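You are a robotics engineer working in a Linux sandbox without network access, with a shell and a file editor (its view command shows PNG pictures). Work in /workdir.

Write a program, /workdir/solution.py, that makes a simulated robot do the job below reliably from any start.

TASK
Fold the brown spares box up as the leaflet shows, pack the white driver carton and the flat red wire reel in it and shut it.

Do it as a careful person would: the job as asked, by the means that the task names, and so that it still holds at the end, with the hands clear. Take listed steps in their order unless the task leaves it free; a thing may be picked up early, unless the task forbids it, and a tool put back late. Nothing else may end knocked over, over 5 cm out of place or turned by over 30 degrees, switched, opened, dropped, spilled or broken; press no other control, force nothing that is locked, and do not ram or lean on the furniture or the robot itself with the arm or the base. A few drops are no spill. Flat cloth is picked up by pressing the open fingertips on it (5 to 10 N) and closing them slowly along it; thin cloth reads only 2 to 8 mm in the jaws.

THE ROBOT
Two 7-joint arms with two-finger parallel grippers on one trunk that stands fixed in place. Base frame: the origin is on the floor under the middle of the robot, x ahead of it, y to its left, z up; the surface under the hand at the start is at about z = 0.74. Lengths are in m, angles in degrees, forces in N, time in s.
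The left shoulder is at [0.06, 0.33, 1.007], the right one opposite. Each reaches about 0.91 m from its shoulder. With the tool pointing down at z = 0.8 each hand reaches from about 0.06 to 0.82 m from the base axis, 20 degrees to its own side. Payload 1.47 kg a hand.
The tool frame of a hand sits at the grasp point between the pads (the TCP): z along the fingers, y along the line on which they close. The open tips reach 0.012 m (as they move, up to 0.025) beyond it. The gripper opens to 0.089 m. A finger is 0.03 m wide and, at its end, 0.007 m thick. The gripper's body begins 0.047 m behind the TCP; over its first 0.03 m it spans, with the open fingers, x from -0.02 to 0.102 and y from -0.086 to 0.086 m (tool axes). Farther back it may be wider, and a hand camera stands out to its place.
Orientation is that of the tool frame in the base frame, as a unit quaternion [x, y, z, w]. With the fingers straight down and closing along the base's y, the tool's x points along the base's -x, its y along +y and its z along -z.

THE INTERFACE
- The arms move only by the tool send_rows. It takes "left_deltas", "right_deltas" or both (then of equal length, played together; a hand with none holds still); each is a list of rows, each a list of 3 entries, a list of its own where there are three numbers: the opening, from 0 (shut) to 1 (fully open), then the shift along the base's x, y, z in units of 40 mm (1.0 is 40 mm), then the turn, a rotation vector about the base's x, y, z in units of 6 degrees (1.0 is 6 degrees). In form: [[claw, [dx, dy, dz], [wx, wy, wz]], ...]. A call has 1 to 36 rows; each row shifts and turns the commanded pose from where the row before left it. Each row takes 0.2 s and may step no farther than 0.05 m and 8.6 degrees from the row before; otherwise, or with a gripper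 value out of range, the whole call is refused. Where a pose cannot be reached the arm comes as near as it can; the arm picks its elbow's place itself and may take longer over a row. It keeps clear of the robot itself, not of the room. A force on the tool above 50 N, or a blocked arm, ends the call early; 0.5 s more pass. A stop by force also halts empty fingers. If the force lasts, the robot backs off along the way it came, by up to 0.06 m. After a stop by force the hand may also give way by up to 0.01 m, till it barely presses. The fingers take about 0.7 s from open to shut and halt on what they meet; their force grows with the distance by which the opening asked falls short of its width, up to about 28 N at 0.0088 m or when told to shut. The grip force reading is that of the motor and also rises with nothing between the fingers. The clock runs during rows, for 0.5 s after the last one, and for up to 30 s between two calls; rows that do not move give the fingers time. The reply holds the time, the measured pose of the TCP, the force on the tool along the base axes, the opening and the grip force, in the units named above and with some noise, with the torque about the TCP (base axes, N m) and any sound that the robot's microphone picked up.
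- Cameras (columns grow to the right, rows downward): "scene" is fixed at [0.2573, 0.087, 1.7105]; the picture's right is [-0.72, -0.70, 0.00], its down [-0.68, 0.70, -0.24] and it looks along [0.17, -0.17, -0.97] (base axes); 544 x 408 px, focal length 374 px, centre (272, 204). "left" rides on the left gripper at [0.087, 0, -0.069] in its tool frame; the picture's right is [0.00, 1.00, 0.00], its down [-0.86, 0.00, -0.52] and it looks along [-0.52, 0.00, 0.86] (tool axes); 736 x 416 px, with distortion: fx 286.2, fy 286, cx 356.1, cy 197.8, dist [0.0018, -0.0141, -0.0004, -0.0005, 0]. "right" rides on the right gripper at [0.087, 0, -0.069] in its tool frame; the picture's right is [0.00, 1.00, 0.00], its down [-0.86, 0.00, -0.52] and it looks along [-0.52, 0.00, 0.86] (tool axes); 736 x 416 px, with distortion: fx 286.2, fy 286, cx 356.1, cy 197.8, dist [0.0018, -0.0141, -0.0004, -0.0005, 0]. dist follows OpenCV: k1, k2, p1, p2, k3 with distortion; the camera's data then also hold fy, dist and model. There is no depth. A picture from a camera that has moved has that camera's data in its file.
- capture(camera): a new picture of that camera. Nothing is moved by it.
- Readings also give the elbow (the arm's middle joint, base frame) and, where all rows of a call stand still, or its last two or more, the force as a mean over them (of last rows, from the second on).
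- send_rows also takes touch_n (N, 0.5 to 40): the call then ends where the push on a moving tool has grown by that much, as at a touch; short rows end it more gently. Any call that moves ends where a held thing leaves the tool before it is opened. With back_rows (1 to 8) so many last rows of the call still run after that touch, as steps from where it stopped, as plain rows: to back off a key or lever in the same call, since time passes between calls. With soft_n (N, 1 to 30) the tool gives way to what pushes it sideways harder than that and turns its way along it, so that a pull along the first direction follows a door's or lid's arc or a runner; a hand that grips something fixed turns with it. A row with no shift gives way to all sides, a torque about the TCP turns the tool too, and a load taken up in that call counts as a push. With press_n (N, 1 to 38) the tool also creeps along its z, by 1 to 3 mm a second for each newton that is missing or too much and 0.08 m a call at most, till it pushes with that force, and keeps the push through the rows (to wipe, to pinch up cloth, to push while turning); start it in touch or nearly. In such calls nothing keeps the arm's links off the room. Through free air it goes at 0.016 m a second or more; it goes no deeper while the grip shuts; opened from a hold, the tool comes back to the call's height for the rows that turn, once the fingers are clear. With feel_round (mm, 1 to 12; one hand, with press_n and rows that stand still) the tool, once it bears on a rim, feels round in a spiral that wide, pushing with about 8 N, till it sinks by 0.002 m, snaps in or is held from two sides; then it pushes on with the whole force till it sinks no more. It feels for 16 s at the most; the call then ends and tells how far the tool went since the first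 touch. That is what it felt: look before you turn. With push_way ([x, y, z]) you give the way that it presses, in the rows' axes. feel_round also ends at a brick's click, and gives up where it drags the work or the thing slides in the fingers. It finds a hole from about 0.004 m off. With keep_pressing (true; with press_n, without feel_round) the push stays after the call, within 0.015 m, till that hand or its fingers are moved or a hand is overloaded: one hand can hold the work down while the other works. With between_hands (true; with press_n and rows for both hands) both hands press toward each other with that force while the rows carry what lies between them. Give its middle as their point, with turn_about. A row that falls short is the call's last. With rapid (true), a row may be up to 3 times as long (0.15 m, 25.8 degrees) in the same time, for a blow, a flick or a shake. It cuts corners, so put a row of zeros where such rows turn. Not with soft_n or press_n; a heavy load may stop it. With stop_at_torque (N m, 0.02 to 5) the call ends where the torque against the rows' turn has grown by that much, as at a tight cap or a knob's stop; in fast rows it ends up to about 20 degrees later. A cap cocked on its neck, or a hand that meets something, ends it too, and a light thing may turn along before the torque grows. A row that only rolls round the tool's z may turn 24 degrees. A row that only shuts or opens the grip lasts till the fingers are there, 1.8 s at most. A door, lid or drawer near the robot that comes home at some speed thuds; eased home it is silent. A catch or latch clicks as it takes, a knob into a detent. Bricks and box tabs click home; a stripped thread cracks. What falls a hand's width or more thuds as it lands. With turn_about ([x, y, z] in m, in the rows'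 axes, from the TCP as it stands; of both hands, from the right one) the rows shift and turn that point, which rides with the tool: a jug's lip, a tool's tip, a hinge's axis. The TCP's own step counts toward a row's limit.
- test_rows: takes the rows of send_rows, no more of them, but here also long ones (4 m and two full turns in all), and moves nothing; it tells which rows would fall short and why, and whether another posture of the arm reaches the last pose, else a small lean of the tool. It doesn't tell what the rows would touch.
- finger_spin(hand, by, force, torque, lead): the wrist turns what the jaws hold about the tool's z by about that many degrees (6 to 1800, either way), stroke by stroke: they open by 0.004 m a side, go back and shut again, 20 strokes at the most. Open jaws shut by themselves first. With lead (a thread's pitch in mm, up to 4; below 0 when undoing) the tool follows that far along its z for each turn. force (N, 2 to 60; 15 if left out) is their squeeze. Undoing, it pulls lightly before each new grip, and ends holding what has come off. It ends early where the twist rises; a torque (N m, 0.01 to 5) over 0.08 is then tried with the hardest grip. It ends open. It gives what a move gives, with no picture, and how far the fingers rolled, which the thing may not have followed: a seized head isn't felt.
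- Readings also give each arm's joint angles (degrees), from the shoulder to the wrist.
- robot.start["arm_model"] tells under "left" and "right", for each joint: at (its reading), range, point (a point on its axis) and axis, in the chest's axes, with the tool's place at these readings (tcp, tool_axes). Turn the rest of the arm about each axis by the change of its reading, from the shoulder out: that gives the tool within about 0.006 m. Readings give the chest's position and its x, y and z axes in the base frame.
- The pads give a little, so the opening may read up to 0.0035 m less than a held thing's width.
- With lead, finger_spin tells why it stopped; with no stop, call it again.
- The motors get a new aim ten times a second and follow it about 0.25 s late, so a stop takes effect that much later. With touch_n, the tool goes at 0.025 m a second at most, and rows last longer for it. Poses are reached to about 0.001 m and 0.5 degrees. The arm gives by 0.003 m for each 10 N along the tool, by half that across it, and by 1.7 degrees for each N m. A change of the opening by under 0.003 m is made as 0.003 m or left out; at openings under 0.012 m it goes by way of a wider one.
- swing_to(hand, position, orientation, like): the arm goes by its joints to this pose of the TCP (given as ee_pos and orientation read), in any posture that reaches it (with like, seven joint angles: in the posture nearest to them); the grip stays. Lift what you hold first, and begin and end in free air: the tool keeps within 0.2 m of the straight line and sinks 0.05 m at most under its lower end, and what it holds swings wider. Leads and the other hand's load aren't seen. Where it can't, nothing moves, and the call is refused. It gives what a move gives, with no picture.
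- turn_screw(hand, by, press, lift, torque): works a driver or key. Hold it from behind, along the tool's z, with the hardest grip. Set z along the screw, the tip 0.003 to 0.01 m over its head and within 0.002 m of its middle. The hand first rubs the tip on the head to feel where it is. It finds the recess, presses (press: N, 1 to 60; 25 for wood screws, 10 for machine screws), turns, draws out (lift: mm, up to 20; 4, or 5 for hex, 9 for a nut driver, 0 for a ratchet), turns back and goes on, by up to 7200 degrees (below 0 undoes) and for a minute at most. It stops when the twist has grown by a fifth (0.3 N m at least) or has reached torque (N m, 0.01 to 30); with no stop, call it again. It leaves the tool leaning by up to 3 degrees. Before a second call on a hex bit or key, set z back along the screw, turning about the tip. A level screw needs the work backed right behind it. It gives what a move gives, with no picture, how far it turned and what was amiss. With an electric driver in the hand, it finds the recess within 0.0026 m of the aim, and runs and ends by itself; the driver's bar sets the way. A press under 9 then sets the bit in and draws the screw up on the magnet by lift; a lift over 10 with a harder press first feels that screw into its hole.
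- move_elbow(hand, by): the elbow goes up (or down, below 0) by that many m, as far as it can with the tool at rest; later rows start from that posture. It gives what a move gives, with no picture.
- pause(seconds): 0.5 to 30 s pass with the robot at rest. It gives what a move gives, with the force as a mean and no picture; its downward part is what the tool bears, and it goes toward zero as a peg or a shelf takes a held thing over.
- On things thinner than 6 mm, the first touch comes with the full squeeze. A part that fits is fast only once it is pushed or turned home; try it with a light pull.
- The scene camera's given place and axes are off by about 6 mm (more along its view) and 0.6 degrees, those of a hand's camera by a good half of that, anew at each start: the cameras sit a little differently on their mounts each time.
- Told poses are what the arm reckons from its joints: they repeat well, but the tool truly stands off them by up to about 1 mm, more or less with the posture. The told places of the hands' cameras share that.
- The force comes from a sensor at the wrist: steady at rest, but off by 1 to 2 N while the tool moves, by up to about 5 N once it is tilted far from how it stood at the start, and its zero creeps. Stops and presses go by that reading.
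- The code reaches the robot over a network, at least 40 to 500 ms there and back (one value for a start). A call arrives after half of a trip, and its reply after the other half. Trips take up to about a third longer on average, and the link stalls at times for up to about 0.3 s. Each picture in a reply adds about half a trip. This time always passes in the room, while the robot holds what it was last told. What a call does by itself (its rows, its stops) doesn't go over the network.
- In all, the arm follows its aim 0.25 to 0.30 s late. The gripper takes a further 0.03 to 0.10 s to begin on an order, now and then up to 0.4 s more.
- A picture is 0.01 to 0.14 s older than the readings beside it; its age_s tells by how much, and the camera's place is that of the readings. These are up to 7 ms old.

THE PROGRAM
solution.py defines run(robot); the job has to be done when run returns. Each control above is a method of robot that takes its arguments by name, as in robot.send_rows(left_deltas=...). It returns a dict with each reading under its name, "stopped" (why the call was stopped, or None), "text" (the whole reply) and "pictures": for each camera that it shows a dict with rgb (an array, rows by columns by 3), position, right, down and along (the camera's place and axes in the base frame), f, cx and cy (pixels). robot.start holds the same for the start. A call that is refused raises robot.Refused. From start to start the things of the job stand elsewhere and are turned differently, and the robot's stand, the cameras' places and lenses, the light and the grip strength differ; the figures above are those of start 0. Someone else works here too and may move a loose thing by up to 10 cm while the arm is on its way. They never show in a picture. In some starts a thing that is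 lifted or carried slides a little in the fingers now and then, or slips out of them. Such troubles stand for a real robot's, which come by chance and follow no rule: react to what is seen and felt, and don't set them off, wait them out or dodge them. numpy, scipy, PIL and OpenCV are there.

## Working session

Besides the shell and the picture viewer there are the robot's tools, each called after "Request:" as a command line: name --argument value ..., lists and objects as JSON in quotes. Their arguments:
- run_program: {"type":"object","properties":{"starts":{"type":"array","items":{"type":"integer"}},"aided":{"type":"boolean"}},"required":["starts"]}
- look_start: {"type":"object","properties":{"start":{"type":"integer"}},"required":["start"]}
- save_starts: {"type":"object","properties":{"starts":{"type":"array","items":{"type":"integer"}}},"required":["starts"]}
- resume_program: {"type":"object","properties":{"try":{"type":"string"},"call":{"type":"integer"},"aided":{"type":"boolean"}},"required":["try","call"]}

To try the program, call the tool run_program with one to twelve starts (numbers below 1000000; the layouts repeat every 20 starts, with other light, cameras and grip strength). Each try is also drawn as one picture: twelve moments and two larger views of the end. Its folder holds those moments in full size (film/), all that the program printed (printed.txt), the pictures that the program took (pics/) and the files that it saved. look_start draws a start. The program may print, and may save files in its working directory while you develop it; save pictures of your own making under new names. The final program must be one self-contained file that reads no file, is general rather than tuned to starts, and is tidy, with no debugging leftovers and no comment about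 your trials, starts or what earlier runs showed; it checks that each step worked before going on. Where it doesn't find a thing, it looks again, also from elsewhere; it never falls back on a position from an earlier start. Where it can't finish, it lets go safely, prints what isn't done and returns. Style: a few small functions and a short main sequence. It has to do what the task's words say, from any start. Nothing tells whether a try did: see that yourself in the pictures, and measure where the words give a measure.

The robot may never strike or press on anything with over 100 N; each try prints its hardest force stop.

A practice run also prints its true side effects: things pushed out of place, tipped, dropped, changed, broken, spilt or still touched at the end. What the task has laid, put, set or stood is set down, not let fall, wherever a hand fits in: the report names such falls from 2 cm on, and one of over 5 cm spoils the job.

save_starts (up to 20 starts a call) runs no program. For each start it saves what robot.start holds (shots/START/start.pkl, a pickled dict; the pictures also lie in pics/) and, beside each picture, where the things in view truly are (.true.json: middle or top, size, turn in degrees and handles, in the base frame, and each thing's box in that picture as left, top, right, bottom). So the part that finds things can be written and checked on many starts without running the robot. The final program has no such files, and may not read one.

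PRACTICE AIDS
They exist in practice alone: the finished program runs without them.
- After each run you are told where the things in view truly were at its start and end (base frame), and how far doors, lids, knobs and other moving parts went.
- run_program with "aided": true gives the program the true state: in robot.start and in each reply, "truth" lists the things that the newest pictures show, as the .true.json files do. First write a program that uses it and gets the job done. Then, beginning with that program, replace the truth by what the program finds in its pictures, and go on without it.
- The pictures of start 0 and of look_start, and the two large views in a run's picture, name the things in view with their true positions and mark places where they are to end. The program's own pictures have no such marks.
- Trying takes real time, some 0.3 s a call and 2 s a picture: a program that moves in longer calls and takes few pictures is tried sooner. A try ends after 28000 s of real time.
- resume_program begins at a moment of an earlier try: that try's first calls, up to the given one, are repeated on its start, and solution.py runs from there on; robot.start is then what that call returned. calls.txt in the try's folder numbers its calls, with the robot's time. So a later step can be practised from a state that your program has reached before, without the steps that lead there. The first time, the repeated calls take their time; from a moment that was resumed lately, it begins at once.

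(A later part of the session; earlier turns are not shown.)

```bash
cd /workdir && sed -n 330,640p src/c_steps.py; cat src/dbg.py; cat sm
```

```text
    def at(a, shift=(0, 0, 0)):
        along, face = vec(-s * sin(a), t * cos(a), 0), vec(-s * cos(a), -t * sin(a), 0)
        behind = 38 * along - (1.5 + half_finger(axes, face)) * face
        return job.box.tips(vec(93 * s, 73 * t, 14) + behind + shift, axes)
    for _ in range(3):
        hand.go(at(0, (22 * s, 0, 100)), at(0, (22 * s, 0, 56)))
        hand.lower(at(0, (22 * s, 0, 0)))
        hand.go(*map(at, np.linspace(0, 162, 15)), step=12, still=3)
        hand.go(*map(at, range(142, 60, -20)), at(65, (0, 0, 90)), step=20)
        job.angles[name] = 88
        if look(job, hand, name) > 45:
            return
    raise Trouble(f'the {name} does not stay in')


def straighten_side(job, s, heading):
    """Tip a side back upright, until its ears stand on the floor."""
    def at(out, z):
        axes = tool(heading)
        return job.box.tips((s * (93 + half_finger(axes, [1, 0, 0]) + out), 45, z), axes)
    job.left.go(at(22, 110), at(22, 35), at(6, 35), step=20)
    job.left.feel(at(-8, 35), 6)
    job.left.go(at(12, 35), at(12, 110), step=25)


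def fold_back_ears(job):
    turn_outward(job)
    fold_ear(job, job.right, 'far', 'back', 180)
    turn_round(job, -140)
    fold_ear(job, job.right, 'near', 'back', 0)


def hold_floor(job):
    """Change over: the right hand pins the floor and the left one is free to work."""
    if not job.right.pressing:
        job.right.go(job.box.tips((0, -150, 170), tool(0, -30)))
        job.left.rise()
        job.left.go(job.box.tips((0, 170, 140), tool(45)))
        hold_down(job, job.right, -20, -30, 30)


def fold_front_ears(job):
    hold_floor(job)
    for side, s, heading in (('far', 1, 125), ('near', -1, 45)):
        fold_ear(job, job.left, side, 'front', heading)
        straighten_side(job, s, heading)


def raise_front_wall(job):
    """Crease the inner wall, and by it as a handle lift the front wall."""
    hand = job.left
    hold_floor(job)
    job.edges = []
    fold_panel(job, hand, 'wall top', 59, 125, 53, heading=0, arcs=(65, 65))
    if job.edges:
        job.box = job.box.child(0, np.clip(job.box.local(job.edges[0])[1] - FELT_EDGE, -3, 3))
    straddle(hand, job.box.child(0, 150), 25, 70)
    pinch(hand, job.box.child(0, 134), 25, 'inner wall')
    hand.go(*(job.box.tips((0, 80 + 54 * cos(a), 25 + 50 * sin(a)), tool(0))
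              for a in np.linspace(7.5, 75, 10)), step=8, still=2)
    hand.shape(hand.aim(job.box.way([0, 25, 0]), 80), step=5, still=2)
    hand.rise(125)
    job.angles['front wall'] = 34


def outside(job, y, z, lean, gap):
    """The left hand over the front wall, with the tip of its outer finger at y and z."""
    return job.box.tips((0, y, z), tool(0, lean), gap, (0, -gap / 2))


def roll_inner_wall(job):
    """Stand the front wall up with one finger and roll the inner wall over the ears with the other."""
    hand = job.left
    hand.go(outside(job, 195, 110, 25, 48), outside(job, 195, 48, 25, 48))
    hand.shape(outside(job, 130, 48, 25, 48), outside(job, 79.5, 48, 25, 48), step=6)
    hand.shape(outside(job, 79, 47, 15, 48), outside(job, 78.5, 45, 5, 48), step=2, turn=2)
    for gap, z in ((48, 38), (46, 30), (39, 23), (31, 17.5), (24, 15)):
        hand.shape(outside(job, 78.5, z, 0, gap), step=2, turn=2)


def squeeze_inner_wall(job):
    """Squeeze the inner wall upright; rocking the hand lifts its tabs over the floor."""
    hand = job.left

    def shut(lean, width):
        return outside(job, 78.5, 15, lean, width)._replace(gap=0)
    for _ in range(4):
        width = hand.opening()
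        hand.shape(outside(job, 78.5, 15, -6, width + 5), shut(-6, width), turn=3, still=3)
        hand.shape(shut(12, width - 6), turn=2, still=1)
        hand.grip(22)
        hand.shape(outside(job, 79, 15, 0, 22), shut(0, 10), turn=3, still=3)
        if hand.opening() < 11:
            return
    raise Trouble('the inner wall does not go upright')


def seat_tabs(job):
    """Press on the front wall's top, so that the tabs go home in their slots."""
    hand = job.left

    def at(z, gap):
        return job.box.tips((0, 73, z), tool(0), gap)
    hand.grip(24)
    hand.shape(at(80, 24), at(72, 0), step=10)
    hand.feel(at(50, 0))
    hand.go(hand.aim(-13 * UP), step=1.5, still=3)
    hand.rise(80)


def lock_front_wall(job):
    hold_floor(job)
    for _ in range(4):
        if job.clicks < 2:
            roll_inner_wall(job)
            squeeze_inner_wall(job)
            seat_tabs(job)
    if job.clicks < 2:
        raise Trouble('the tabs did not click into their slots')
    job.angles.update({'near side': 90, 'far side': 90, 'front wall': 90, 'wall top': 88, 'inner wall': 92})


def hold_front_wall(job):
    hand = job.left
    hand.rise()
    straddle(hand, job.box.child(0, 73), 30, 44)
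    hand.shape(job.box.tips((0, 73, 17), tool(0), 16), step=4)
    if not 8 < hand.grip(0) < 11:
        raise Trouble('the front wall is not in the fingers')


def hold_lid(job):
    """Pin the lid to the table with the left hand."""
    if not job.left.pressing:
        job.left.grip(30)
        hold_down(job, job.left, -165, 20)


def ray(angle):
    return vec(0, cos(angle), sin(angle))


def behind_lid(job, point, gap=0, depth=7):
    """The right hand leaning back, with the tip of the finger nearer the box at this point."""
    return job.box.tips(point, tool(0, -35), gap, (0, -gap / 2 - depth))


def raise_lid(job, radius, top):
    """Get under the lid at this radius from the back wall's crease and push it up; returns the way."""
    way = [behind_lid(job, point) for point in ((0, -345, 150), (0, -345, 13))]
    way += [behind_lid(job, vec(0, -76.5, 1.5) + radius * ray(180 - a)) for a in np.linspace(3, top, 16)]
    for pose in way[:2]:
        job.right.go(pose)
        job.right.tuck_elbow()
    job.right.go(*way[2:], step=12, still=5)
    return way


def lift_flap(job):
    """Slide the box along to give the lid room, and lift the flap's edge off the table."""
    job.right.rise()
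    job.right.go(job.box.tips((0, -250, 150), tool(0)))
    hold_front_wall(job)
    job.box = job.goal.child(0, SHIFT)
    job.left.go(job.box.tips((0, 73, 17), tool(0), 10)._replace(gap=0), step=10, turn=3)
    hold_lid(job)
    fold_panel(job, job.right, 'flap', 46, 60, 18, heading=0)


def fold_back_wall(job):
    """Push the back wall up by the lid, which sets its crease, and let it down again."""
    hold_front_wall(job)
    way = raise_lid(job, 226, 96)
    for pose in (*way[-4:3:-3], way[0]):
        job.right.go(pose, step=20)
        job.right.tuck_elbow()
    job.angles['back wall'] = 26


def fold_wings(job):
    hold_lid(job)
    job.angles.update({'floor': 26, 'back wall': 0})
    fold_panel(job, job.right, 'flap', 46, 120, 50, heading=0)
    fold_panel(job, job.right, 'near wing', 47.5, 166, 82)
    turn_round(job, -310)
    fold_panel(job, job.right, 'far wing', 47.5, 166, 82)
    turn_round(job, -310)


def overlook(job):
    """Look at the box from above with the left hand; returns how far its floor is tipped."""
    job.left.rise(150)
    job.left.go(job.box.tips((20, -30, 200), tool(0)))
    return look(job, job.left, 'floor')


def right_box(job):
    """Pinning the lid has tipped the box back; press its floor down on the table again."""
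    hand = job.left
    stand_by(job.right)
    for _ in range(4):
        tilt = overlook(job)
        if tilt < 6:
            job.angles['floor'] = 0
            return
        way = [job.box.tips(vec(0, -76.5, 5) + 70 * ray(a), tool(-90)) for a in (tilt + 25, tilt / 2, 0)]
        hand.go(job.box.tips((0, -30, 160), tool(-90)), way[0])
        hand.go(*way[1:], step=3, still=2, touch_n=10)
        job.angles.update({'floor': 0, 'back wall': tilt})
    raise Trouble('the box does not stand on its floor')


# ---------------------------------------------------------------- packing and shutting

def pack(job):
    for name, x in (('carton', -35), ('reel', 42)):
        put(job, name, job.box.child(x, 0), 76, 7)


def tuck_lid(job):
    """Push the lid over against the left hand, which then tucks the flap in."""
    left, right, hinge = job.left, job.right, vec(0, -76.5, 56.5)

    def front(point, lean):
        return job.box.tips(point, tool(90, lean), 30, (-15, 0))

    def on_lid(a, out=55, down=0):
        point = hinge + out * ray(a) + ray(a + 90) * (1.5 + max(0, 6 * sin(a - 35)))
        return behind_lid(job, point - down * UP, 60, 0)
    left.go(front((0, 100, 120), 30), front((0, 100, 35), 30))
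    left.go(front((0, 78.5, 35), 30), step=5)
    raise_lid(job, 178, 90)
    right.shape(on_lid(75, 130), on_lid(72, 110), on_lid(72, 80), *map(on_lid, (70, 55, 45, 35, 25)),
                step=5, touch_n=15)
    crease = hinge + 143.5 * ray(26)
    left.go(front((0, 115, 45), 30), front((0, 115, 92), 10), step=20)
    left.go(*(front(crease + 46 * ray(a) - 10 * UP, 10) for a in range(-21, -70, -8)),
            front((0, 63, 66), 10), step=6, still=2)
    right.go(on_lid(25, down=16), step=1.5, touch_n=18, still=2)
    left.go(front((0, 100, 80), 10), front((0, 150, 140), 10), step=10)
    right.go(on_lid(25, down=26.5), step=1.5, touch_n=15, still=2)
    right.shape(right.aim(job.box.way([0, -15, 25])), step=5)


def press_lid(job):
    """Press the tucked lid's front down level with the walls; true if it gets there."""
    def at(z):
        return job.box.tips((0, 45, z), tool(0))
    job.left.go(at(120), at(80))
    job.left.feel(at(57), 12)
    level = job.left.tip()[2] < 62
    job.left.rise()
    return level


def shut_lid(job):
    overlook(job)
    for _ in range(4):
        tuck_lid(job)
        stand_by(job.right)
        job.left.go(job.box.tips((-20, 0, 220), tool(0, 20, 180)))
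        shot = job.left.shot()
        fits = [fit_box([shot], job.box.child(0, y), {**job.angles, **guess}, guess)
                for guess in ({'back wall': 88, 'lid': 90}, {'back wall': 50, 'lid': 42}) for y in (0, 15)]
        job.box, job.angles, _ = max(fits, key=lambda fit: fit[2])
        if job.angles['back wall'] + job.angles['lid'] > 172 and press_lid(job):
            return
    raise Trouble('the lid does not stay shut')


def let_go(job):
    for hand in (job.right, job.left):
        try:
            hand.grip(min(hand.opening() + 20, OPEN) if hand.opening() > 1 else 0)
            hand.rise(200)
        except (Trouble, job.robot.Refused):
            print(f'The {hand.side} hand could not be lifted clear.')


def attempt(job, step):
    """Do a step; after a trouble, let go, find the box again and try anew."""
    for _ in range(2):
        try:
            return step(job)
        except (Trouble, job.robot.Refused) as reason:
            print(f'Trying again: {reason}.')
            let_go(job)
            search_box(job)
    return step(job)


STEPS = [calibrate, clear_place, fold_near_side, slide_blank, fold_far_side, fold_back_ears,
         fold_front_ears, raise_front_wall, lock_front_wall, lift_flap, fold_back_wall,
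         fold_wings, right_box, pack, shut_lid]


def run(robot):
    job = Job(robot)
    for index, step in enumerate(STEPS):
        try:
            attempt(job, step)
        except (Trouble, robot.Refused) as reason:
            left_over = ', '.join(step.__name__.replace('_', ' ') for step in STEPS[index:])
            print(f'Stopped: {reason}. Not done: {left_over}.')
            break
    else:
        print('The box is folded, packed and shut.')
    let_go(job)


# ================================================================ development only
import sys as _sys, json as _json
np.set_printoptions(precision=1, suppress=True, linewidth=220)
_AB = {'right side':'near side','left side':'far side','right back ear':'near back ear','left back ear':'far back ear','right front ear':'near front ear','left front ear':'far front ear','right lid wing':'near wing','left lid wing':'far wing','lid flap':'flap'}
_ini = lambda n: ''.join(w[0] for w in n.split()) + ('l' if n == 'flap' else '')
class _Spy:
    def __init__(s, robot):
        s.r = robot; s.start = robot.start; s.Refused = robot.Refused; s.n = _CFG.get('call', 0); s.job = None; s.truth = {}; s.seen = {}
    def __getattr__(s, name):
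        def call(**kw):
            r = getattr(s.r, name)(**kw); s.n += 1
            f = _sys._getframe(1); st = []
            while f and f.f_code.co_name != 'run': st.append(f.f_code.co_name); f = f.f_back
            st = [x for x in st if x not in ('g', 'call', 'peek', 'send', 'go', '<lambda>', '<listcomp>', 'shape')]
            out = f"{s.n} {'<'.join(st[:2])}"
            if name == 'capture':
                s.truth = {t['name'].replace('brown spares box', '').strip() or 'box': t for t in r.get('truth', [])}
                if s.truth:
                    out += ' TRUE ' + ' '.join(f"{_ini(_AB.get(k, k))}={v['now']:.{int(k in ('wall top', 'inner wall'))}f}" for k, v in sorted(s.truth.items()) if 'now' in v and abs(v['now']) > 1.4 and not ('ear' in k and 84 < v['now'] < 92))
                    out += ''.join(f" {k[-6:]}({v['centre'][0]*1000:.0f},{v['centre'][1]*1000:.0f},{wrap(v['yaw']-180):.1f}{', tilt %s' % v['tilt'] if v.get('tilt') else ''})" for k, v in s.truth.items() if k == 'box' or k in ('white driver carton', 'flat red wire reel') and ('sight' in st or 'shut_lid' in st or 'survey' in st))
                    for k, v in s.truth.items():
                        if 'leaflet' in k or 'shirt' in k:
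                            c = np.array(v['centre']) * 1000; o = s.seen.setdefault(k, c)
                            if np.linalg.norm(c - o) > 1.5: out += f' MOVED {k[-7:]} {c - o}'; s.seen[k] = c
                if s.job.box and 'look' in st + ['look'] * ('shut_lid' in st):
                    import pickle; pic = dict(r['pictures'][kw['camera']]); pic['rgb'] = cv2.imencode('.png', np.uint8(pic['rgb']))[1]
                    with open('looks.pkl', 'ab') as f: pickle.dump((s.n, st, pic, getattr(s.job, kw['camera']).mount.copy(), tuple(s.job.box), dict(s.job.angles), _sys._getframe(3).f_locals.get('name'), s.truth), f)
            elif name != 'pause':
                side = kw.get('hand') or ('left' if 'left_deltas' in kw else 'right'); h = getattr(s.job, side); s.job.reply = {**s.job.reply, **r}
                b = s.job.box if s.job.box and 'near side' in s.job.angles or 'fold_panel' in st or 'pry' in st or 'bend' in st else BASE
                out += f" {side[0]} {b.local(h.tip())} F{rotation(-b.yaw*UP).apply(h.read('ft_force'))} g{h.opening():.1f}"
                if 'swing' in st or name == 'move_elbow' or h.read('elbow')[1] < -0.41: out += f" q{np.int32(h.read('joint angles'))} E{h.read('elbow')[1]*1000:.0f}"
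                if r['stopped']: out += ' STOP ' + r['stopped'].split(': ', 1)[-1][:44].replace('the force on the tool changed by as much as ', 'touch')
                for l in r['text'].split('\n'):
                    if 'heard' in l or 'short by' in l: out += ' <<' + l.replace('hand out of reach, approached as far as the arm can', '')[:150]
            if name in ('capture', 'pause') and 'heard' in r['text']: out += ' <<' + [l for l in r['text'].split('\n') if 'heard' in l][0]
            print('   ' + ' '.join(out.split()))
            return r
        return call
_fmt = lambda p: '(%.1f,%.1f,%.1f)' % tuple(p)
def _wrap_fn(name, show):
    fn = globals()[name]
    def g(*a, **k):
        r = fn(*a, **k); print(' *', name, show(r, *a)); return r
    g.__name__ = name; globals()[name] = g
_wrap_fn('fit_box', lambda r, *a: f"{_fmt(r[0])} {r[2]:.0f} " + ' '.join(f"{_ini(k)}={r[1][k]:.0f}" for k in (a[3] if len(a) > 3 else ()) if r[1].get(k)))
_wrap_fn('fit_angle', lambda r, *a: f'{a[3]} {r}')
_wrap_fn('fit_mount', lambda r, *a: f'{_fmt(r)} {a[0][0].mount*[1,1,1,10,10,10]}')
_wrap_fn('best_spot', lambda r, *a: _fmt(r))
_wrap_fn('sight', lambda r, *a: f'{a[1]} {_fmt(r)}')
_wrap_fn('pry', lambda r, *a: r)
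def peek(hand, cam=None): hand.job.robot.capture(camera=cam or hand.side)
def peeking(hand):
    send = hand.send
    def g(*a): r = send(*a); peek(hand); return r
    hand.send = g
_run = run
def run(robot):
    spy = _Spy(robot); global Job, STEPS
    J = Job
    def make(r):
        j = spy.job = J(r); st = _CFG.get('state')
        if st:
            j.box = Place(*st['box']); j.goal = st['goal'] and Place(*st['goal']); j.angles = st['angles']; j.items = {k: Place(*v) for k, v in st['items'].items()}
            for h, m, g in zip((j.left, j.right), st['mounts'], st['gaps'] or [0 if h.read('gripper_force') > 10 else h.gap for h in (j.left, j.right)]): h.mount[:] = m; h.gap = g
            j.clicks = st.get('clicks', 0); j.left.pressing, j.right.pressing = st.get('pressing', (False, False))
        return j
    Job = make
    def logged(i, step):
        def g(j):
            print('#STEP', i, step.__name__, spy.n, _json.dumps({'goal': j.goal and list(map(float, j.goal)), 'box': j.box and list(map(float, j.box)), 'angles': {k: float(v) for k, v in j.angles.items()}, 'items': {k: list(map(float, v)) for k, v in j.items.items()}, 'mounts': [j.left.mount.tolist(), j.right.mount.tolist()], 'clicks': j.clicks, 'pressing': [j.left.pressing, j.right.pressing], 'gaps': [float(j.left.gap), float(j.right.gap)]}))
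            step(j)
        g.__name__ = step.__name__
        return g
    STEPS = [logged(i, f) for i, f in enumerate(STEPS)][_CFG.get('first', 0):_CFG.get('last', 99) + 1]
    try: _run(spy)
    finally: print(' ' * 2500)
#!/bin/bash
# summary of runs with this prefix
cd /workdir; for d in runs/$1*; do r=$(basename $d); echo "== $r $(grep -o '^#STEP [0-9]* [a-z_]* [0-9]*' $d/printed.txt | awk '{printf "%s:%s ", $2, $4}')"
./lg $r 'Stopped|Trying|folded|blocked|limit|short|E-4[3-9]|Error|False|MOVED|lifted|carry.*left the' 40 | grep -v '^==' | grep -v 'rise<survey' | sed 's/TRUE.*MOVED/MOVED/' | cut -c1-${2:-170}; done
```

```bash
cd /workdir && ./bd
```

```text
(no output)
```

Request:
run_program --starts '[5,9,10,12,13]' --aided true

```text
start 5: the program ran to its end; ended at 1137 s after 584 calls; force stops 1, the hardest at 50 N; side effects: none; picture: runs/068_start5/film.png
truly, at the start (base frame, m): brown spares box middle [0.4, -0.166, 0.741], turned -177.0 degrees; white driver carton middle [0.301, 0.095, 0.748], turned 130.0 degrees; brown spares box inside top [0.4, -0.168, 0.743], turned -177.0 degrees; flat red wire reel middle [0.426, 0.161, 0.748], turned -89.0 degrees; brown spares box back wall middle [0.406, -0.27, 0.741], turned to -0.0 degrees (shut 90.0, open 0.0); brown spares box inner wall middle [0.391, -0.001, 0.741], turned to -0.0 degrees (shut 90.0, open 0.0); blue workshop t-shirt middle [0.578, 0.358, 0.784], its own corners (two of the hem, then the upper outer ends) [[0.672, 0.366, 0.744], [0.568, 0.339, 0.742], [0.658, 0.487, 0.752], [0.647, 0.298, 0.741]], the middle of its top edge [0.467, 0.39, 0.744], 12% lying open; brown spares box right back ear middle [0.287, -0.275, 0.741], turned to 0.0 degrees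 (shut 90.0, open 0.0); brown spares box left back ear middle [0.525, -0.262, 0.741], turned to 0.0 degrees (shut 90.0, open 0.0); brown spares box right side middle [0.281, -0.172, 0.741], turned to -0.0 degrees (shut 90.0, open 0.0); brown spares box left side middle [0.519, -0.159, 0.741], turned to -0.0 degrees (shut 90.0, open 0.0); brown spares box wall top middle [0.393, -0.031, 0.741], turned to -0.0 degrees (shut 90.0, open 0.0); brown spares box lid middle [0.412, -0.369, 0.741], turned to 0.0 degrees (shut 90.0, open 0.0); brown spares box front wall middle [0.395, -0.062, 0.741], turned to -0.0 degrees (shut 90.0, open 0.0); brown spares box right lid wing middle [0.304, -0.378, 0.741], turned to 0.0 degrees (shut 90.0, open 0.0); brown spares box left lid wing middle [0.52, -0.366, 0.741], turned to 0.0 degrees (shut 90.0, open 0.0)
truly, at the end (base frame, m): brown spares box middle [0.381, 0.085, 0.741], turned 180.0 degrees; brown spares box wall top middle [0.381, 0.158, 0.797], turned to 88.9 degrees (shut 90.0, open 0.0); brown spares box lid middle [0.381, 0.078, 0.796], turned to 92.9 degrees (shut 90.0, open 0.0); brown spares box lid flap middle [0.381, 0.15, 0.772], turned to 86.9 degrees (shut 90.0, open 0.0); brown spares box inner wall middle [0.381, 0.154, 0.77], turned to 90.3 degrees (shut 90.0, open 0.0); brown spares box front wall middle [0.381, 0.162, 0.769], turned to 89.5 degrees (shut 90.0, open 0.0); brown spares box right lid wing middle [0.293, 0.081, 0.775], turned to 88.1 degrees (shut 90.0, open 0.0); brown spares box left lid wing middle [0.469, 0.08, 0.775], turned to 88.1 degrees (shut 90.0, open 0.0); brown spares box right side middle [0.289, 0.085, 0.769], turned to 89.4 degrees (shut 90.0, open 0.0); brown spares box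 left side middle [0.473, 0.084, 0.769], turned to 89.4 degrees (shut 90.0, open 0.0); brown spares box back wall middle [0.381, 0.007, 0.769], turned to 87.7 degrees (shut 90.0, open 0.0); brown spares box left back ear middle [0.443, 0.011, 0.769], turned to 89.5 degrees (shut 90.0, open 0.0); blue workshop t-shirt middle [0.578, 0.357, 0.783], its own corners (two of the hem, then the upper outer ends) [[0.672, 0.366, 0.744], [0.568, 0.339, 0.742], [0.658, 0.487, 0.752], [0.647, 0.298, 0.741]], the middle of its top edge [0.467, 0.39, 0.744], 12% lying open; box leaflet middle [0.689, -0.05, 0.873], turned -78.0 degrees
truly, parts that move: brown spares box back wall turns from 90 (shut) to 0 (open) degrees: -0 at the start, -0.3 to 90.5 on the way, 87.7 at the end; brown spares box inner wall turns from 90 (shut) to 0 (open) degrees: -0 at the start, -7.5 to 108.2 on the way, 90.3 at the end; brown spares box right back ear turns from 90 (shut) to 0 (open) degrees: 0 at the start, -8.1 to 160.1 on the way, 89.4 at the end; brown spares box left back ear turns from 90 (shut) to 0 (open) degrees: 0 at the start, -14.1 to 162.7 on the way, 89.5 at the end; brown spares box right side turns from 90 (shut) to 0 (open) degrees: -0 at the start, -0 to 138.6 on the way, 89.4 at the end; brown spares box left side turns from 90 (shut) to 0 (open) degrees: -0 at the start, -0 to 141.5 on the way, 89.4 at the end; brown spares box wall top turns from 90 (shut) to 0 (open) degrees: -0 at the start, -0 to 111 on the way, 88.9 at the end; brown spares box lid turns from 90 (shut) to 0 (open) degrees: 0 at the start, -0.2 to 92.9 on the way, 92.9 at the end

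start 9: the program ran to its end; ended at 1087 s after 530 calls; force stops 0; side effects: none; picture: runs/068_start9/film.png
truly, at the start (base frame, m): brown spares box middle [0.452, -0.196, 0.741], turned -174.0 degrees; white driver carton middle [0.394, 0.1, 0.748], turned -145.0 degrees; brown spares box inside top [0.452, -0.198, 0.743], turned -174.0 degrees; flat red wire reel middle [0.51, 0.074, 0.748], turned -86.0 degrees; brown spares box back wall middle [0.463, -0.3, 0.741], turned to -0.0 degrees (shut 90.0, open 0.0); brown spares box right back ear middle [0.344, -0.31, 0.741], turned to 0.0 degrees (shut 90.0, open 0.0); brown spares box lid middle [0.473, -0.399, 0.741], turned to 0.0 degrees (shut 90.0, open 0.0); brown spares box right side middle [0.334, -0.208, 0.741], turned to -0.0 degrees (shut 90.0, open 0.0); brown spares box right lid wing middle [0.366, -0.413, 0.741], turned to 0.0 degrees (shut 90.0, open 0.0); brown spares box left back ear middle [0.581, -0.286, 0.741], turned to 0.0 degrees (shut 90.0, open 0.0); brown spares box left side middle [0.571, -0.184, 0.741], turned to -0.0 degrees (shut 90.0, open 0.0); brown spares box left lid wing middle [0.581, -0.391, 0.741], turned to 0.0 degrees (shut 90.0, open 0.0); brown spares box inner wall middle [0.436, -0.032, 0.741], turned to -0.0 degrees (shut 90.0, open 0.0); brown spares box front wall middle [0.442, -0.093, 0.741], turned to -0.0 degrees (shut 90.0, open 0.0); brown spares box lid flap middle [0.482, -0.493, 0.741], turned to 0.0 degrees (shut 90.0, open 0.0); brown spares box wall top middle [0.439, -0.062, 0.741], turned to -0.0 degrees (shut 90.0, open 0.0)
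truly, at the end (base frame, m): brown spares box middle [0.442, 0.097, 0.741], turned -180.0 degrees; brown spares box wall top middle [0.441, 0.171, 0.797], turned to 88.7 degrees (shut 90.0, open 0.0); brown spares box lid middle [0.442, 0.09, 0.796], turned to 92.9 degrees (shut 90.0, open 0.0); brown spares box lid flap middle [0.441, 0.162, 0.772], turned to 86.9 degrees (shut 90.0, open 0.0); brown spares box inner wall middle [0.441, 0.167, 0.77], turned to 90.6 degrees (shut 90.0, open 0.0); brown spares box front wall middle [0.441, 0.174, 0.769], turned to 89.5 degrees (shut 90.0, open 0.0); brown spares box left lid wing middle [0.529, 0.094, 0.775], turned to 88.1 degrees (shut 90.0, open 0.0); brown spares box right lid wing middle [0.354, 0.093, 0.775], turned to 88.1 degrees (shut 90.0, open 0.0); brown spares box left side middle [0.534, 0.098, 0.769], turned to 89.4 degrees (shut 90.0, open 0.0); brown spares box right side middle [0.35, 0.097, 0.769], turned to 89.4 degrees (shut 90.0, open 0.0); brown spares box back wall middle [0.442, 0.019, 0.769], turned to 87.7 degrees (shut 90.0, open 0.0); blue workshop t-shirt middle [0.628, 0.307, 0.783], its own corners (two of the hem, then the upper outer ends) [[0.722, 0.316, 0.744], [0.618, 0.289, 0.742], [0.707, 0.438, 0.752], [0.697, 0.248, 0.741]], the middle of its top edge [0.517, 0.34, 0.744], 12% lying open; box leaflet middle [0.732, -0.152, 0.873], turned -91.0 degrees
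truly, parts that move: brown spares box back wall turns from 90 (shut) to 0 (open) degrees: -0 at the start, -0.1 to 90.5 on the way, 87.7 at the end; brown spares box right back ear turns from 90 (shut) to 0 (open) degrees: 0 at the start, -7.8 to 160.9 on the way, 89.6 at the end; brown spares box lid turns from 90 (shut) to 0 (open) degrees: 0 at the start, -0.2 to 92.9 on the way, 92.9 at the end; brown spares box right side turns from 90 (shut) to 0 (open) degrees: -0 at the start, -0 to 138.5 on the way, 89.4 at the end; brown spares box right lid wing turns from 90 (shut) to 0 (open) degrees: 0 at the start, 0 to 162 on the way, 88.1 at the end; brown spares box left back ear turns from 90 (shut) to 0 (open) degrees: 0 at the start, -14.3 to 161.1 on the way, 89.5 at the end; brown spares box left side turns from 90 (shut) to 0 (open) degrees: -0 at the start, -0 to 141.6 on the way, 89.4 at the end; brown spares box left lid wing turns from 90 (shut) to 0 (open) degrees: 0 at the start, 0 to 163.9 on the way, 88.1 at the end

start 10: the program ran to its end; ended at 1072 s after 525 calls; force stops 0; side effects: none; picture: runs/068_start10/film.png
truly, at the start (base frame, m): brown spares box middle [0.415, -0.068, 0.741], turned 177.0 degrees; white driver carton middle [0.332, 0.226, 0.748], turned -3.0 degrees; brown spares box inside top [0.415, -0.07, 0.743], turned 177.0 degrees; flat red wire reel middle [0.435, 0.183, 0.748], turned -95.0 degrees; brown spares box back wall middle [0.409, -0.172, 0.741], turned to -0.0 degrees (shut 90.0, open 0.0); brown spares box left back ear middle [0.528, -0.178, 0.741], turned to 0.0 degrees (shut 90.0, open 0.0); brown spares box lid middle [0.403, -0.271, 0.741], turned to 0.0 degrees (shut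 90.0, open 0.0); brown spares box left lid wing middle [0.511, -0.281, 0.741], turned to 0.0 degrees (shut 90.0, open 0.0); brown spares box right back ear middle [0.29, -0.164, 0.741], turned to 0.0 degrees (shut 90.0, open 0.0); brown spares box left side middle [0.534, -0.075, 0.741], turned to -0.0 degrees (shut 90.0, open 0.0); brown spares box right lid wing middle [0.295, -0.268, 0.741], turned to 0.0 degrees (shut 90.0, open 0.0); box leaflet middle [0.682, -0.064, 0.873], turned -100.0 degrees; brown spares box inner wall middle [0.425, 0.097, 0.741], turned to -0.0 degrees (shut 90.0, open 0.0); brown spares box right side middle [0.296, -0.061, 0.741], turned to -0.0 degrees (shut 90.0, open 0.0); brown spares box wall top middle [0.423, 0.067, 0.741], turned to -0.0 degrees (shut 90.0, open 0.0); brown spares box lid flap middle [0.398, -0.365, 0.741], turned to 0.0 degrees (shut 90.0, open 0.0)
truly, at the end (base frame, m): brown spares box middle [0.397, 0.095, 0.741], turned 180.0 degrees; brown spares box wall top middle [0.397, 0.168, 0.797], turned to 89.1 degrees (shut 90.0, open 0.0); brown spares box lid middle [0.397, 0.088, 0.795], turned to 93.1 degrees (shut 90.0, open 0.0); brown spares box lid flap middle [0.397, 0.16, 0.771], turned to 86.6 degrees (shut 90.0, open 0.0); brown spares box inner wall middle [0.397, 0.164, 0.77], turned to 90.2 degrees (shut 90.0, open 0.0); brown spares box front wall middle [0.397, 0.171, 0.769], turned to 89.5 degrees (shut 90.0, open 0.0); brown spares box left lid wing middle [0.485, 0.09, 0.774], turned to 88.1 degrees (shut 90.0, open 0.0); brown spares box right lid wing middle [0.309, 0.091, 0.774], turned to 88.1 degrees (shut 90.0, open 0.0); brown spares box left side middle [0.489, 0.094, 0.769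], turned to 89.4 degrees (shut 90.0, open 0.0); brown spares box right side middle [0.305, 0.095, 0.769], turned to 89.4 degrees (shut 90.0, open 0.0); brown spares box back wall middle [0.397, 0.017, 0.769], turned to 87.7 degrees (shut 90.0, open 0.0); brown spares box left back ear middle [0.459, 0.021, 0.769], turned to 89.5 degrees (shut 90.0, open 0.0); blue workshop t-shirt middle [0.578, 0.407, 0.784], its own corners (two of the hem, then the upper outer ends) [[0.672, 0.416, 0.744], [0.568, 0.388, 0.742], [0.659, 0.536, 0.752], [0.647, 0.348, 0.741]], the middle of its top edge [0.468, 0.44, 0.744], 12% lying open; box leaflet middle [0.682, -0.064, 0.873], turned -100.0 degrees
truly, parts that move: brown spares box back wall turns from 90 (shut) to 0 (open) degrees: -0 at the start, -0.1 to 90.5 on the way, 87.7 at the end; brown spares box left back ear turns from 90 (shut) to 0 (open) degrees: 0 at the start, -14.7 to 158.9 on the way, 89.5 at the end; brown spares box lid turns from 90 (shut) to 0 (open) degrees: 0 at the start, -0.5 to 93.1 on the way, 93.1 at the end; brown spares box left lid wing turns from 90 (shut) to 0 (open) degrees: 0 at the start, 0 to 164.9 on the way, 88.1 at the end; brown spares box right back ear turns from 90 (shut) to 0 (open) degrees: 0 at the start, -7.4 to 164.1 on the way, 89.5 at the end; brown spares box left side turns from 90 (shut) to 0 (open) degrees: -0 at the start, -0 to 141.8 on the way, 89.4 at the end; brown spares box right lid wing turns from 90 (shut) to 0 (open) degrees: 0 at the start, 0 to 160.8 on the way, 88.1 at the end; brown spares box inner wall turns from 90 (shut) to 0 (open) degrees: -0 at the start, -8 to 108.5 on the way, 90.2 at the end

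start 12: the program ran to its end; ended at 1227 s after 540 calls; force stops 0; side effects: none; picture: runs/068_start12/film.png
truly, at the start (base frame, m): brown spares box middle [0.456, -0.031, 0.741], turned 173.0 degrees; white driver carton middle [0.394, 0.244, 0.748], turned -33.0 degrees; brown spares box inside top [0.455, -0.033, 0.743], turned 173.0 degrees; flat red wire reel middle [0.518, 0.226, 0.748], turned -86.0 degrees; brown spares box back wall middle [0.443, -0.134, 0.741], turned to -0.0 degrees (shut 90.0, open 0.0); brown spares box left back ear middle [0.561, -0.147, 0.741], turned to 0.0 degrees (shut 90.0, open 0.0); blue workshop t-shirt middle [0.628, 0.407, 0.784], its own corners (two of the hem, then the upper outer ends) [[0.722, 0.416, 0.744], [0.618, 0.388, 0.742], [0.709, 0.536, 0.752], [0.697, 0.348, 0.741]], the middle of its top edge [0.518, 0.44, 0.744], 12% lying open; brown spares box left side middle [0.574, -0.046, 0.741], turned to -0.0 degrees (shut 90.0, open 0.0); box leaflet middle [0.74, -0.061, 0.873], turned -94.0 degrees; brown spares box lid middle [0.431, -0.233, 0.741], turned to 0.0 degrees (shut 90.0, open 0.0); brown spares box inner wall middle [0.476, 0.133, 0.741], turned to -0.0 degrees (shut 90.0, open 0.0); brown spares box right back ear middle [0.325, -0.118, 0.741], turned to 0.0 degrees (shut 90.0, open 0.0); brown spares box right side middle [0.337, -0.016, 0.741], turned to -0.0 degrees (shut 90.0, open 0.0); brown spares box front wall middle [0.468, 0.073, 0.741], turned to -0.0 degrees (shut 90.0, open 0.0); brown spares box left lid wing middle [0.537, -0.249, 0.741], turned to 0.0 degrees (shut 90.0, open 0.0); brown spares box left front ear middle [0.586, 0.056, 0.741],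 turned to -0.0 degrees (shut 90.0, open 0.0)
truly, at the end (base frame, m): brown spares box middle [0.453, 0.095, 0.741], turned 179.0 degrees; brown spares box wall top middle [0.454, 0.168, 0.797], turned to 88.3 degrees (shut 90.0, open 0.0); brown spares box lid middle [0.453, 0.087, 0.796], turned to 92.8 degrees (shut 90.0, open 0.0); brown spares box lid flap middle [0.454, 0.16, 0.772], turned to 87.0 degrees (shut 90.0, open 0.0); brown spares box inner wall middle [0.454, 0.164, 0.77], turned to 90.9 degrees (shut 90.0, open 0.0); brown spares box front wall middle [0.454, 0.171, 0.769], turned to 89.5 degrees (shut 90.0, open 0.0); brown spares box left lid wing middle [0.54, 0.089, 0.775], turned to 88.1 degrees (shut 90.0, open 0.0); brown spares box left side middle [0.545, 0.093, 0.769], turned to 89.4 degrees (shut 90.0, open 0.0); brown spares box right side middle [0.361, 0.096, 0.769], turned to 89.4 degrees (shut 90.0, open 0.0); brown spares box back wall middle [0.452, 0.017, 0.769], turned to 87.7 degrees (shut 90.0, open 0.0); blue workshop t-shirt middle [0.628, 0.407, 0.784], its own corners (two of the hem, then the upper outer ends) [[0.722, 0.416, 0.744], [0.618, 0.388, 0.742], [0.709, 0.536, 0.752], [0.697, 0.348, 0.741]], the middle of its top edge [0.518, 0.44, 0.744], 12% lying open; box leaflet middle [0.74, -0.061, 0.873], turned -94.0 degrees
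truly, parts that move: brown spares box back wall turns from 90 (shut) to 0 (open) degrees: -0 at the start, -0.6 to 90.5 on the way, 87.7 at the end; brown spares box left back ear turns from 90 (shut) to 0 (open) degrees: 0 at the start, -14.6 to 157.6 on the way, 89.5 at the end; brown spares box left side turns from 90 (shut) to 0 (open) degrees: -0 at the start, -0 to 141.8 on the way, 89.4 at the end; brown spares box lid turns from 90 (shut) to 0 (open) degrees: 0 at the start, -0.2 to 92.8 on the way, 92.8 at the end; brown spares box inner wall turns from 90 (shut) to 0 (open) degrees: -0 at the start, -7.6 to 110.9 on the way, 90.9 at the end; brown spares box right back ear turns from 90 (shut) to 0 (open) degrees: 0 at the start, -8.9 to 162.9 on the way, 89.5 at the end; brown spares box right side turns from 90 (shut) to 0 (open) degrees: -0 at the start, -0 to 139 on the way, 89.4 at the end; brown spares box front wall turns from 90 (shut) to 0 (open) degrees: -0 at the start, -0.1 to 90.8 on the way, 89.5 at the end

start 13: the program ran to its end; ended at 983 s after 525 calls; force stops 0; side effects: none; picture: runs/068_start13/film.png
truly, at the start (base frame, m): brown spares box middle [0.41, -0.175, 0.741], turned 167.0 degrees; white driver carton middle [0.315, 0.125, 0.748], turned 111.0 degrees; brown spares box inside top [0.41, -0.177, 0.743], turned 167.0 degrees; flat red wire reel middle [0.452, 0.123, 0.748], turned -112.0 degrees; brown spares box back wall middle [0.388, -0.277, 0.741], turned to -0.0 degrees (shut 90.0, open 0.0); brown spares box right back ear middle [0.272, -0.25, 0.741], turned to 0.0 degrees (shut 90.0, open 0.0); brown spares box lid middle [0.366, -0.374, 0.741], turned to 0.0 degrees (shut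 90.0, open 0.0); brown spares box left back ear middle [0.504, -0.302, 0.741], turned to 0.0 degrees (shut 90.0, open 0.0); brown spares box right side middle [0.294, -0.149, 0.741], turned to -0.0 degrees (shut 90.0, open 0.0); brown spares box inner wall middle [0.446, -0.014, 0.741], turned to -0.0 degrees (shut 90.0, open 0.0); brown spares box right lid wing middle [0.26, -0.354, 0.741], turned to 0.0 degrees (shut 90.0, open 0.0); brown spares box left side middle [0.527, -0.201, 0.741], turned to -0.0 degrees (shut 90.0, open 0.0); brown spares box left lid wing middle [0.471, -0.401, 0.741], turned to 0.0 degrees (shut 90.0, open 0.0); brown spares box wall top middle [0.44, -0.044, 0.741], turned to -0.0 degrees (shut 90.0, open 0.0); brown spares box right front ear middle [0.317, -0.049, 0.741], turned to -0.0 degrees (shut 90.0, open 0.0); brown spares box front wall middle [0.433, -0.074, 0.741], turned to -0.0 degrees (shut 90.0, open 0.0)
truly, at the end (base frame, m): brown spares box middle [0.385, 0.092, 0.741], turned -180.0 degrees; brown spares box wall top middle [0.385, 0.166, 0.797], turned to 88.5 degrees (shut 90.0, open 0.0); brown spares box lid middle [0.385, 0.085, 0.796], turned to 92.7 degrees (shut 90.0, open 0.0); brown spares box lid flap middle [0.385, 0.157, 0.772], turned to 87.1 degrees (shut 90.0, open 0.0); brown spares box inner wall middle [0.385, 0.162, 0.77], turned to 90.8 degrees (shut 90.0, open 0.0); brown spares box front wall middle [0.385, 0.169, 0.769], turned to 89.5 degrees (shut 90.0, open 0.0); brown spares box left lid wing middle [0.473, 0.088, 0.775], turned to 88.1 degrees (shut 90.0, open 0.0); brown spares box right lid wing middle [0.298, 0.088, 0.775], turned to 88.1 degrees (shut 90.0, open 0.0); brown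 spares box left side middle [0.477, 0.092, 0.769], turned to 89.3 degrees (shut 90.0, open 0.0); brown spares box right side middle [0.294, 0.092, 0.769], turned to 89.3 degrees (shut 90.0, open 0.0); brown spares box back wall middle [0.386, 0.015, 0.769], turned to 87.7 degrees (shut 90.0, open 0.0); brown spares box left back ear middle [0.448, 0.019, 0.769], turned to 89.5 degrees (shut 90.0, open 0.0); blue workshop t-shirt middle [0.578, 0.357, 0.784], its own corners (two of the hem, then the upper outer ends) [[0.672, 0.366, 0.744], [0.568, 0.338, 0.742], [0.658, 0.487, 0.752], [0.647, 0.298, 0.741]], the middle of its top edge [0.468, 0.39, 0.744], 12% lying open; box leaflet middle [0.688, -0.136, 0.873], turned -88.0 degrees
truly, parts that move: brown spares box back wall turns from 90 (shut) to 0 (open) degrees: -0 at the start, -0.4 to 90.5 on the way, 87.7 at the end; brown spares box right back ear turns from 90 (shut) to 0 (open) degrees: 0 at the start, -6 to 164.9 on the way, 89.5 at the end; brown spares box lid turns from 90 (shut) to 0 (open) degrees: 0 at the start, -0.2 to 92.7 on the way, 92.7 at the end; brown spares box left back ear turns from 90 (shut) to 0 (open) degrees: 0 at the start, -14.9 to 157.6 on the way, 89.5 at the end; brown spares box right side turns from 90 (shut) to 0 (open) degrees: -0 at the start, -0 to 137.6 on the way, 89.3 at the end; brown spares box inner wall turns from 90 (shut) to 0 (open) degrees: -0 at the start, -6.3 to 110.6 on the way, 90.8 at the end; brown spares box right lid wing turns from 90 (shut) to 0 (open) degrees: 0 at the start, 0 to 160.3 on the way, 88.1 at the end; brown spares box left side turns from 90 (shut) to 0 (open) degrees: -0 at the start, -0 to 141.9 on the way, 89.3 at the end
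```

```bash
cd /workdir && ./sm 068
```

```text
== 068_start10 0:0 1:40 2:105 3:139 4:158 5:191 6:208 7:240 8:278 9:302 10:343 11:359 12:430 13:446 14:484 
The box is folded, packed and shut.
== 068_start12 0:0 1:41 2:106 3:140 4:159 5:192 6:209 7:241 8:279 9:303 10:344 11:359 12:445 13:461 14:499 
* pry False
294 grip<squeeze_inner_wall l [ 0. 71.6 16.4] F[ 0.1 -0.1 -0.1] g22.4 <<left : row 1 (row 1: the arm can't take that pose from this posture; short by 0.0 m and 4.0 degree
* pry False
The box is folded, packed and shut.
== 068_start13 0:0 1:40 2:105 3:139 4:158 5:191 6:208 7:240 8:278 9:302 10:343 11:359 12:430 13:446 14:484 
* pry False
293 grip<squeeze_inner_wall l [ 0.2 72.1 16.5] F[-0. 0.1 0. ] g22.0 <<left : row 1 (row 1: the arm can't take that pose from this posture; short by 0.0 m and 3.0 degrees)
The box is folded, packed and shut.
== 068_start5 0:0 1:40 2:105 3:139 4:158 5:191 6:208 7:240 8:278 9:302 10:343 11:362 11:414 12:474 13:490 14:541 
120 fold_panel<fold_near_side r [-167.7 19.6 119.7] F[ 0.1 -0.5 0.3] g0.0 q[ 41 -41 3 166 3 55 39] E-431
* pry False
350 raise_lid<fold_back_wall r [ -0.2 -350.5 145.7] F[ 0.2 0. -0.2] g0.0 q[ 38 -30 -48 153 15 52 -15] E-436
396 pry<fold_panel r [-148.7 -209.8 0.3] F[-0.2 -0.2 0.3] g0.0 STOP the force on the tool passed its limit at 50
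Trying again: the right arm ran into something.
The box is folded, packed and shut.
== 068_start9 0:0 1:41 2:106 3:140 4:159 5:192 6:209 7:241 8:279 9:303 10:344 11:363 12:434 13:450 14:488 
* pry False
351 raise_lid<fold_back_wall r [ 0.9 -351.4 145.4] F[ 0.8 -0.4 0.5] g0.0 q[ 63 -23 -69 141 17 50 -15] E-440
The box is folded, packed and shut.
```

View /workdir/runs/068_start12/film.png

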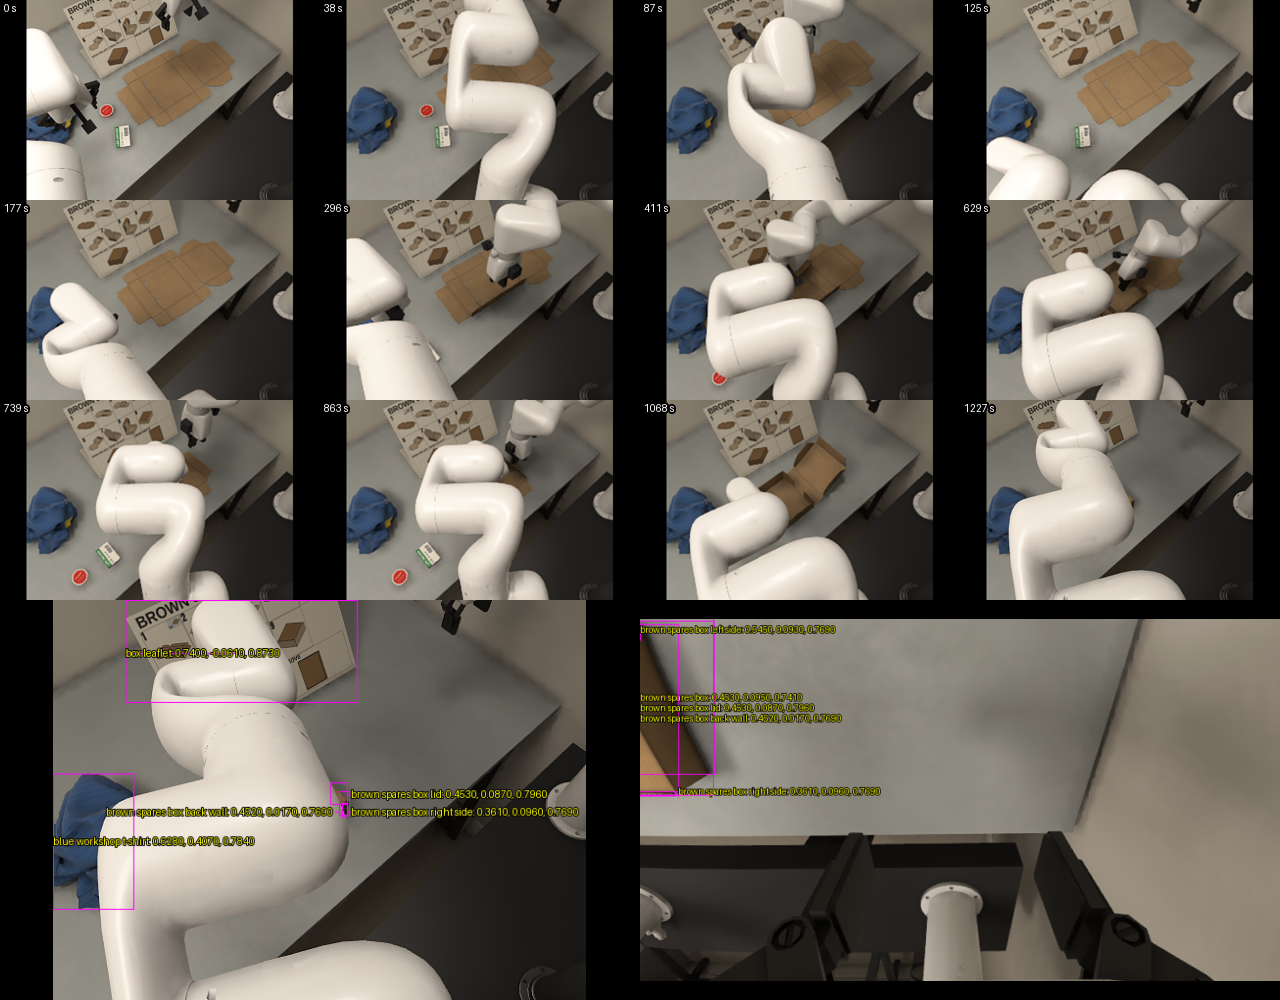

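```bash
cd /workdir && cat lg; cat lp; grep -n -E '^   (38[5-9]|39[0-9]|40[0-3]) ' runs/068_start5/printed.txt | cut -c1-220
```

```text
#!/bin/bash
# lg RUN|l [grep pattern] [tail n]
cd /workdir; if [ "$1" = l ]; then ds=$(ls -d runs/* | sort -V | tail -1); elif [ -d runs/$1 ]; then ds=runs/$1; else ds=$(ls -d runs/$1*); fi
for d in $ds; do echo "== $d"; grep -v '^ *$' $d/printed.txt | sed 's/^\(#STEP [0-9]* [a-z_]* [0-9]*\).*/\1/; s/^  *//' | grep -E -- "${2:-.}" | cut -c1-230 | tail -${3:-70}; done
#!/bin/bash
# log with TRUE lines joined to the move before
./lg "${1:-l}" . 900 | python3 -c "
import sys,re
out=[]
for l in sys.stdin:
    l=l.rstrip()
    m=re.match(r'\d+ (\S+) TRUE(.*)',l)
    if m and out and 'shot' not in m[1]: out[-1]+=' |'+m[2]
    elif re.match(r'\d+ (rise|shot|stand_by)\S* [lr] ',l) and 'STOP' not in l and '<<' not in l: pass
    else: out.append(re.sub(r'<\w+ ',' ',l,count=1).replace('the held thing left the tool; the commanded','left'))
print('\n'.join(out))" | grep -E -- "${2:-.}" | tail -${3:-90} | cut -c1-200
471:   385 shot<look TRUE bw=27 fw=90 iw=90.3 fs=89 fl=61 ns=89 wt=89.0 box(376,77,0.0, tilt 27)
475:   386 rise<fold_panel r [ 0.6 -244.8 169.9] F[-0.1 -0.2 -0.1] g0.0
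476:   387 fold_panel<fold_wings r [-107.1 -210.4 170. ] F[ 0.1 0.1 -0.1] g0.0
477:   388 rise<look r [-106.9 -210.2 170.1] F[ 0.2 0. -0.3] g0.0
478:   389 shot<look r [-106.9 -210.2 170. ] F[ 0.3 0. -0.2] g0.0
479:   390 shot<look TRUE bw=27 fw=90 iw=90.3 fs=89 fl=61 ns=89 wt=89.0 box(376,77,0.0, tilt 27)
483:   391 fold_panel<fold_wings r [-154.9 -210.7 119.6] F[-0.2 -0.2 -0.2] g0.0
484:   392 pry<fold_panel r [-156.3 -209.8 25.3] F[-0.3 -0. -0.1] g0.0
485:   393 feel<lower r [-155.3 -210.2 6.8] F[ 0.1 -0.3 0.3] g0.0
486:   394 feel<pry r [-155.5 -209.1 0.2] F[-0.2 -0.3 0.2] g0.0 STOP touch
487:   395 pry<fold_panel r [-149.3 -209.5 0.5] F[-0.3 0.2 -0.1] g0.0 STOP touch
488:   396 pry<fold_panel r [-148.7 -209.8 0.3] F[-0.2 -0.2 0.3] g0.0 STOP the force on the tool passed its limit at 50
490:   397 grip<let_go r [-148.9 -209.9 0.2] F[0.2 0.1 0.7] g0.0
491:   398 rise<let_go r [-148.2 -209.9 15.1] F[-0.1 -0.1 0. ] g0.0
492:   399 rise<let_go r [-149.4 -209.7 199.3] F[ 0.1 0. -0.3] g0.0
493:   400 grip<let_go l [ 4.6 -166.8 4.1] F[-1. 2.2 4.6] g0.0
494:   401 rise<let_go l [ 3.9 -166.1 18.7] F[ 0.3 0.1 -0.3] g0.0
495:   402 rise<let_go l [ 4.9 -166.6 200.4] F[ 0.5 0.3 -0.4] g0.0
496:   403 rise<survey l [ 5.5 -166.8 215.3] F[ 0.7 0.2 -0.3] g0.0
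```

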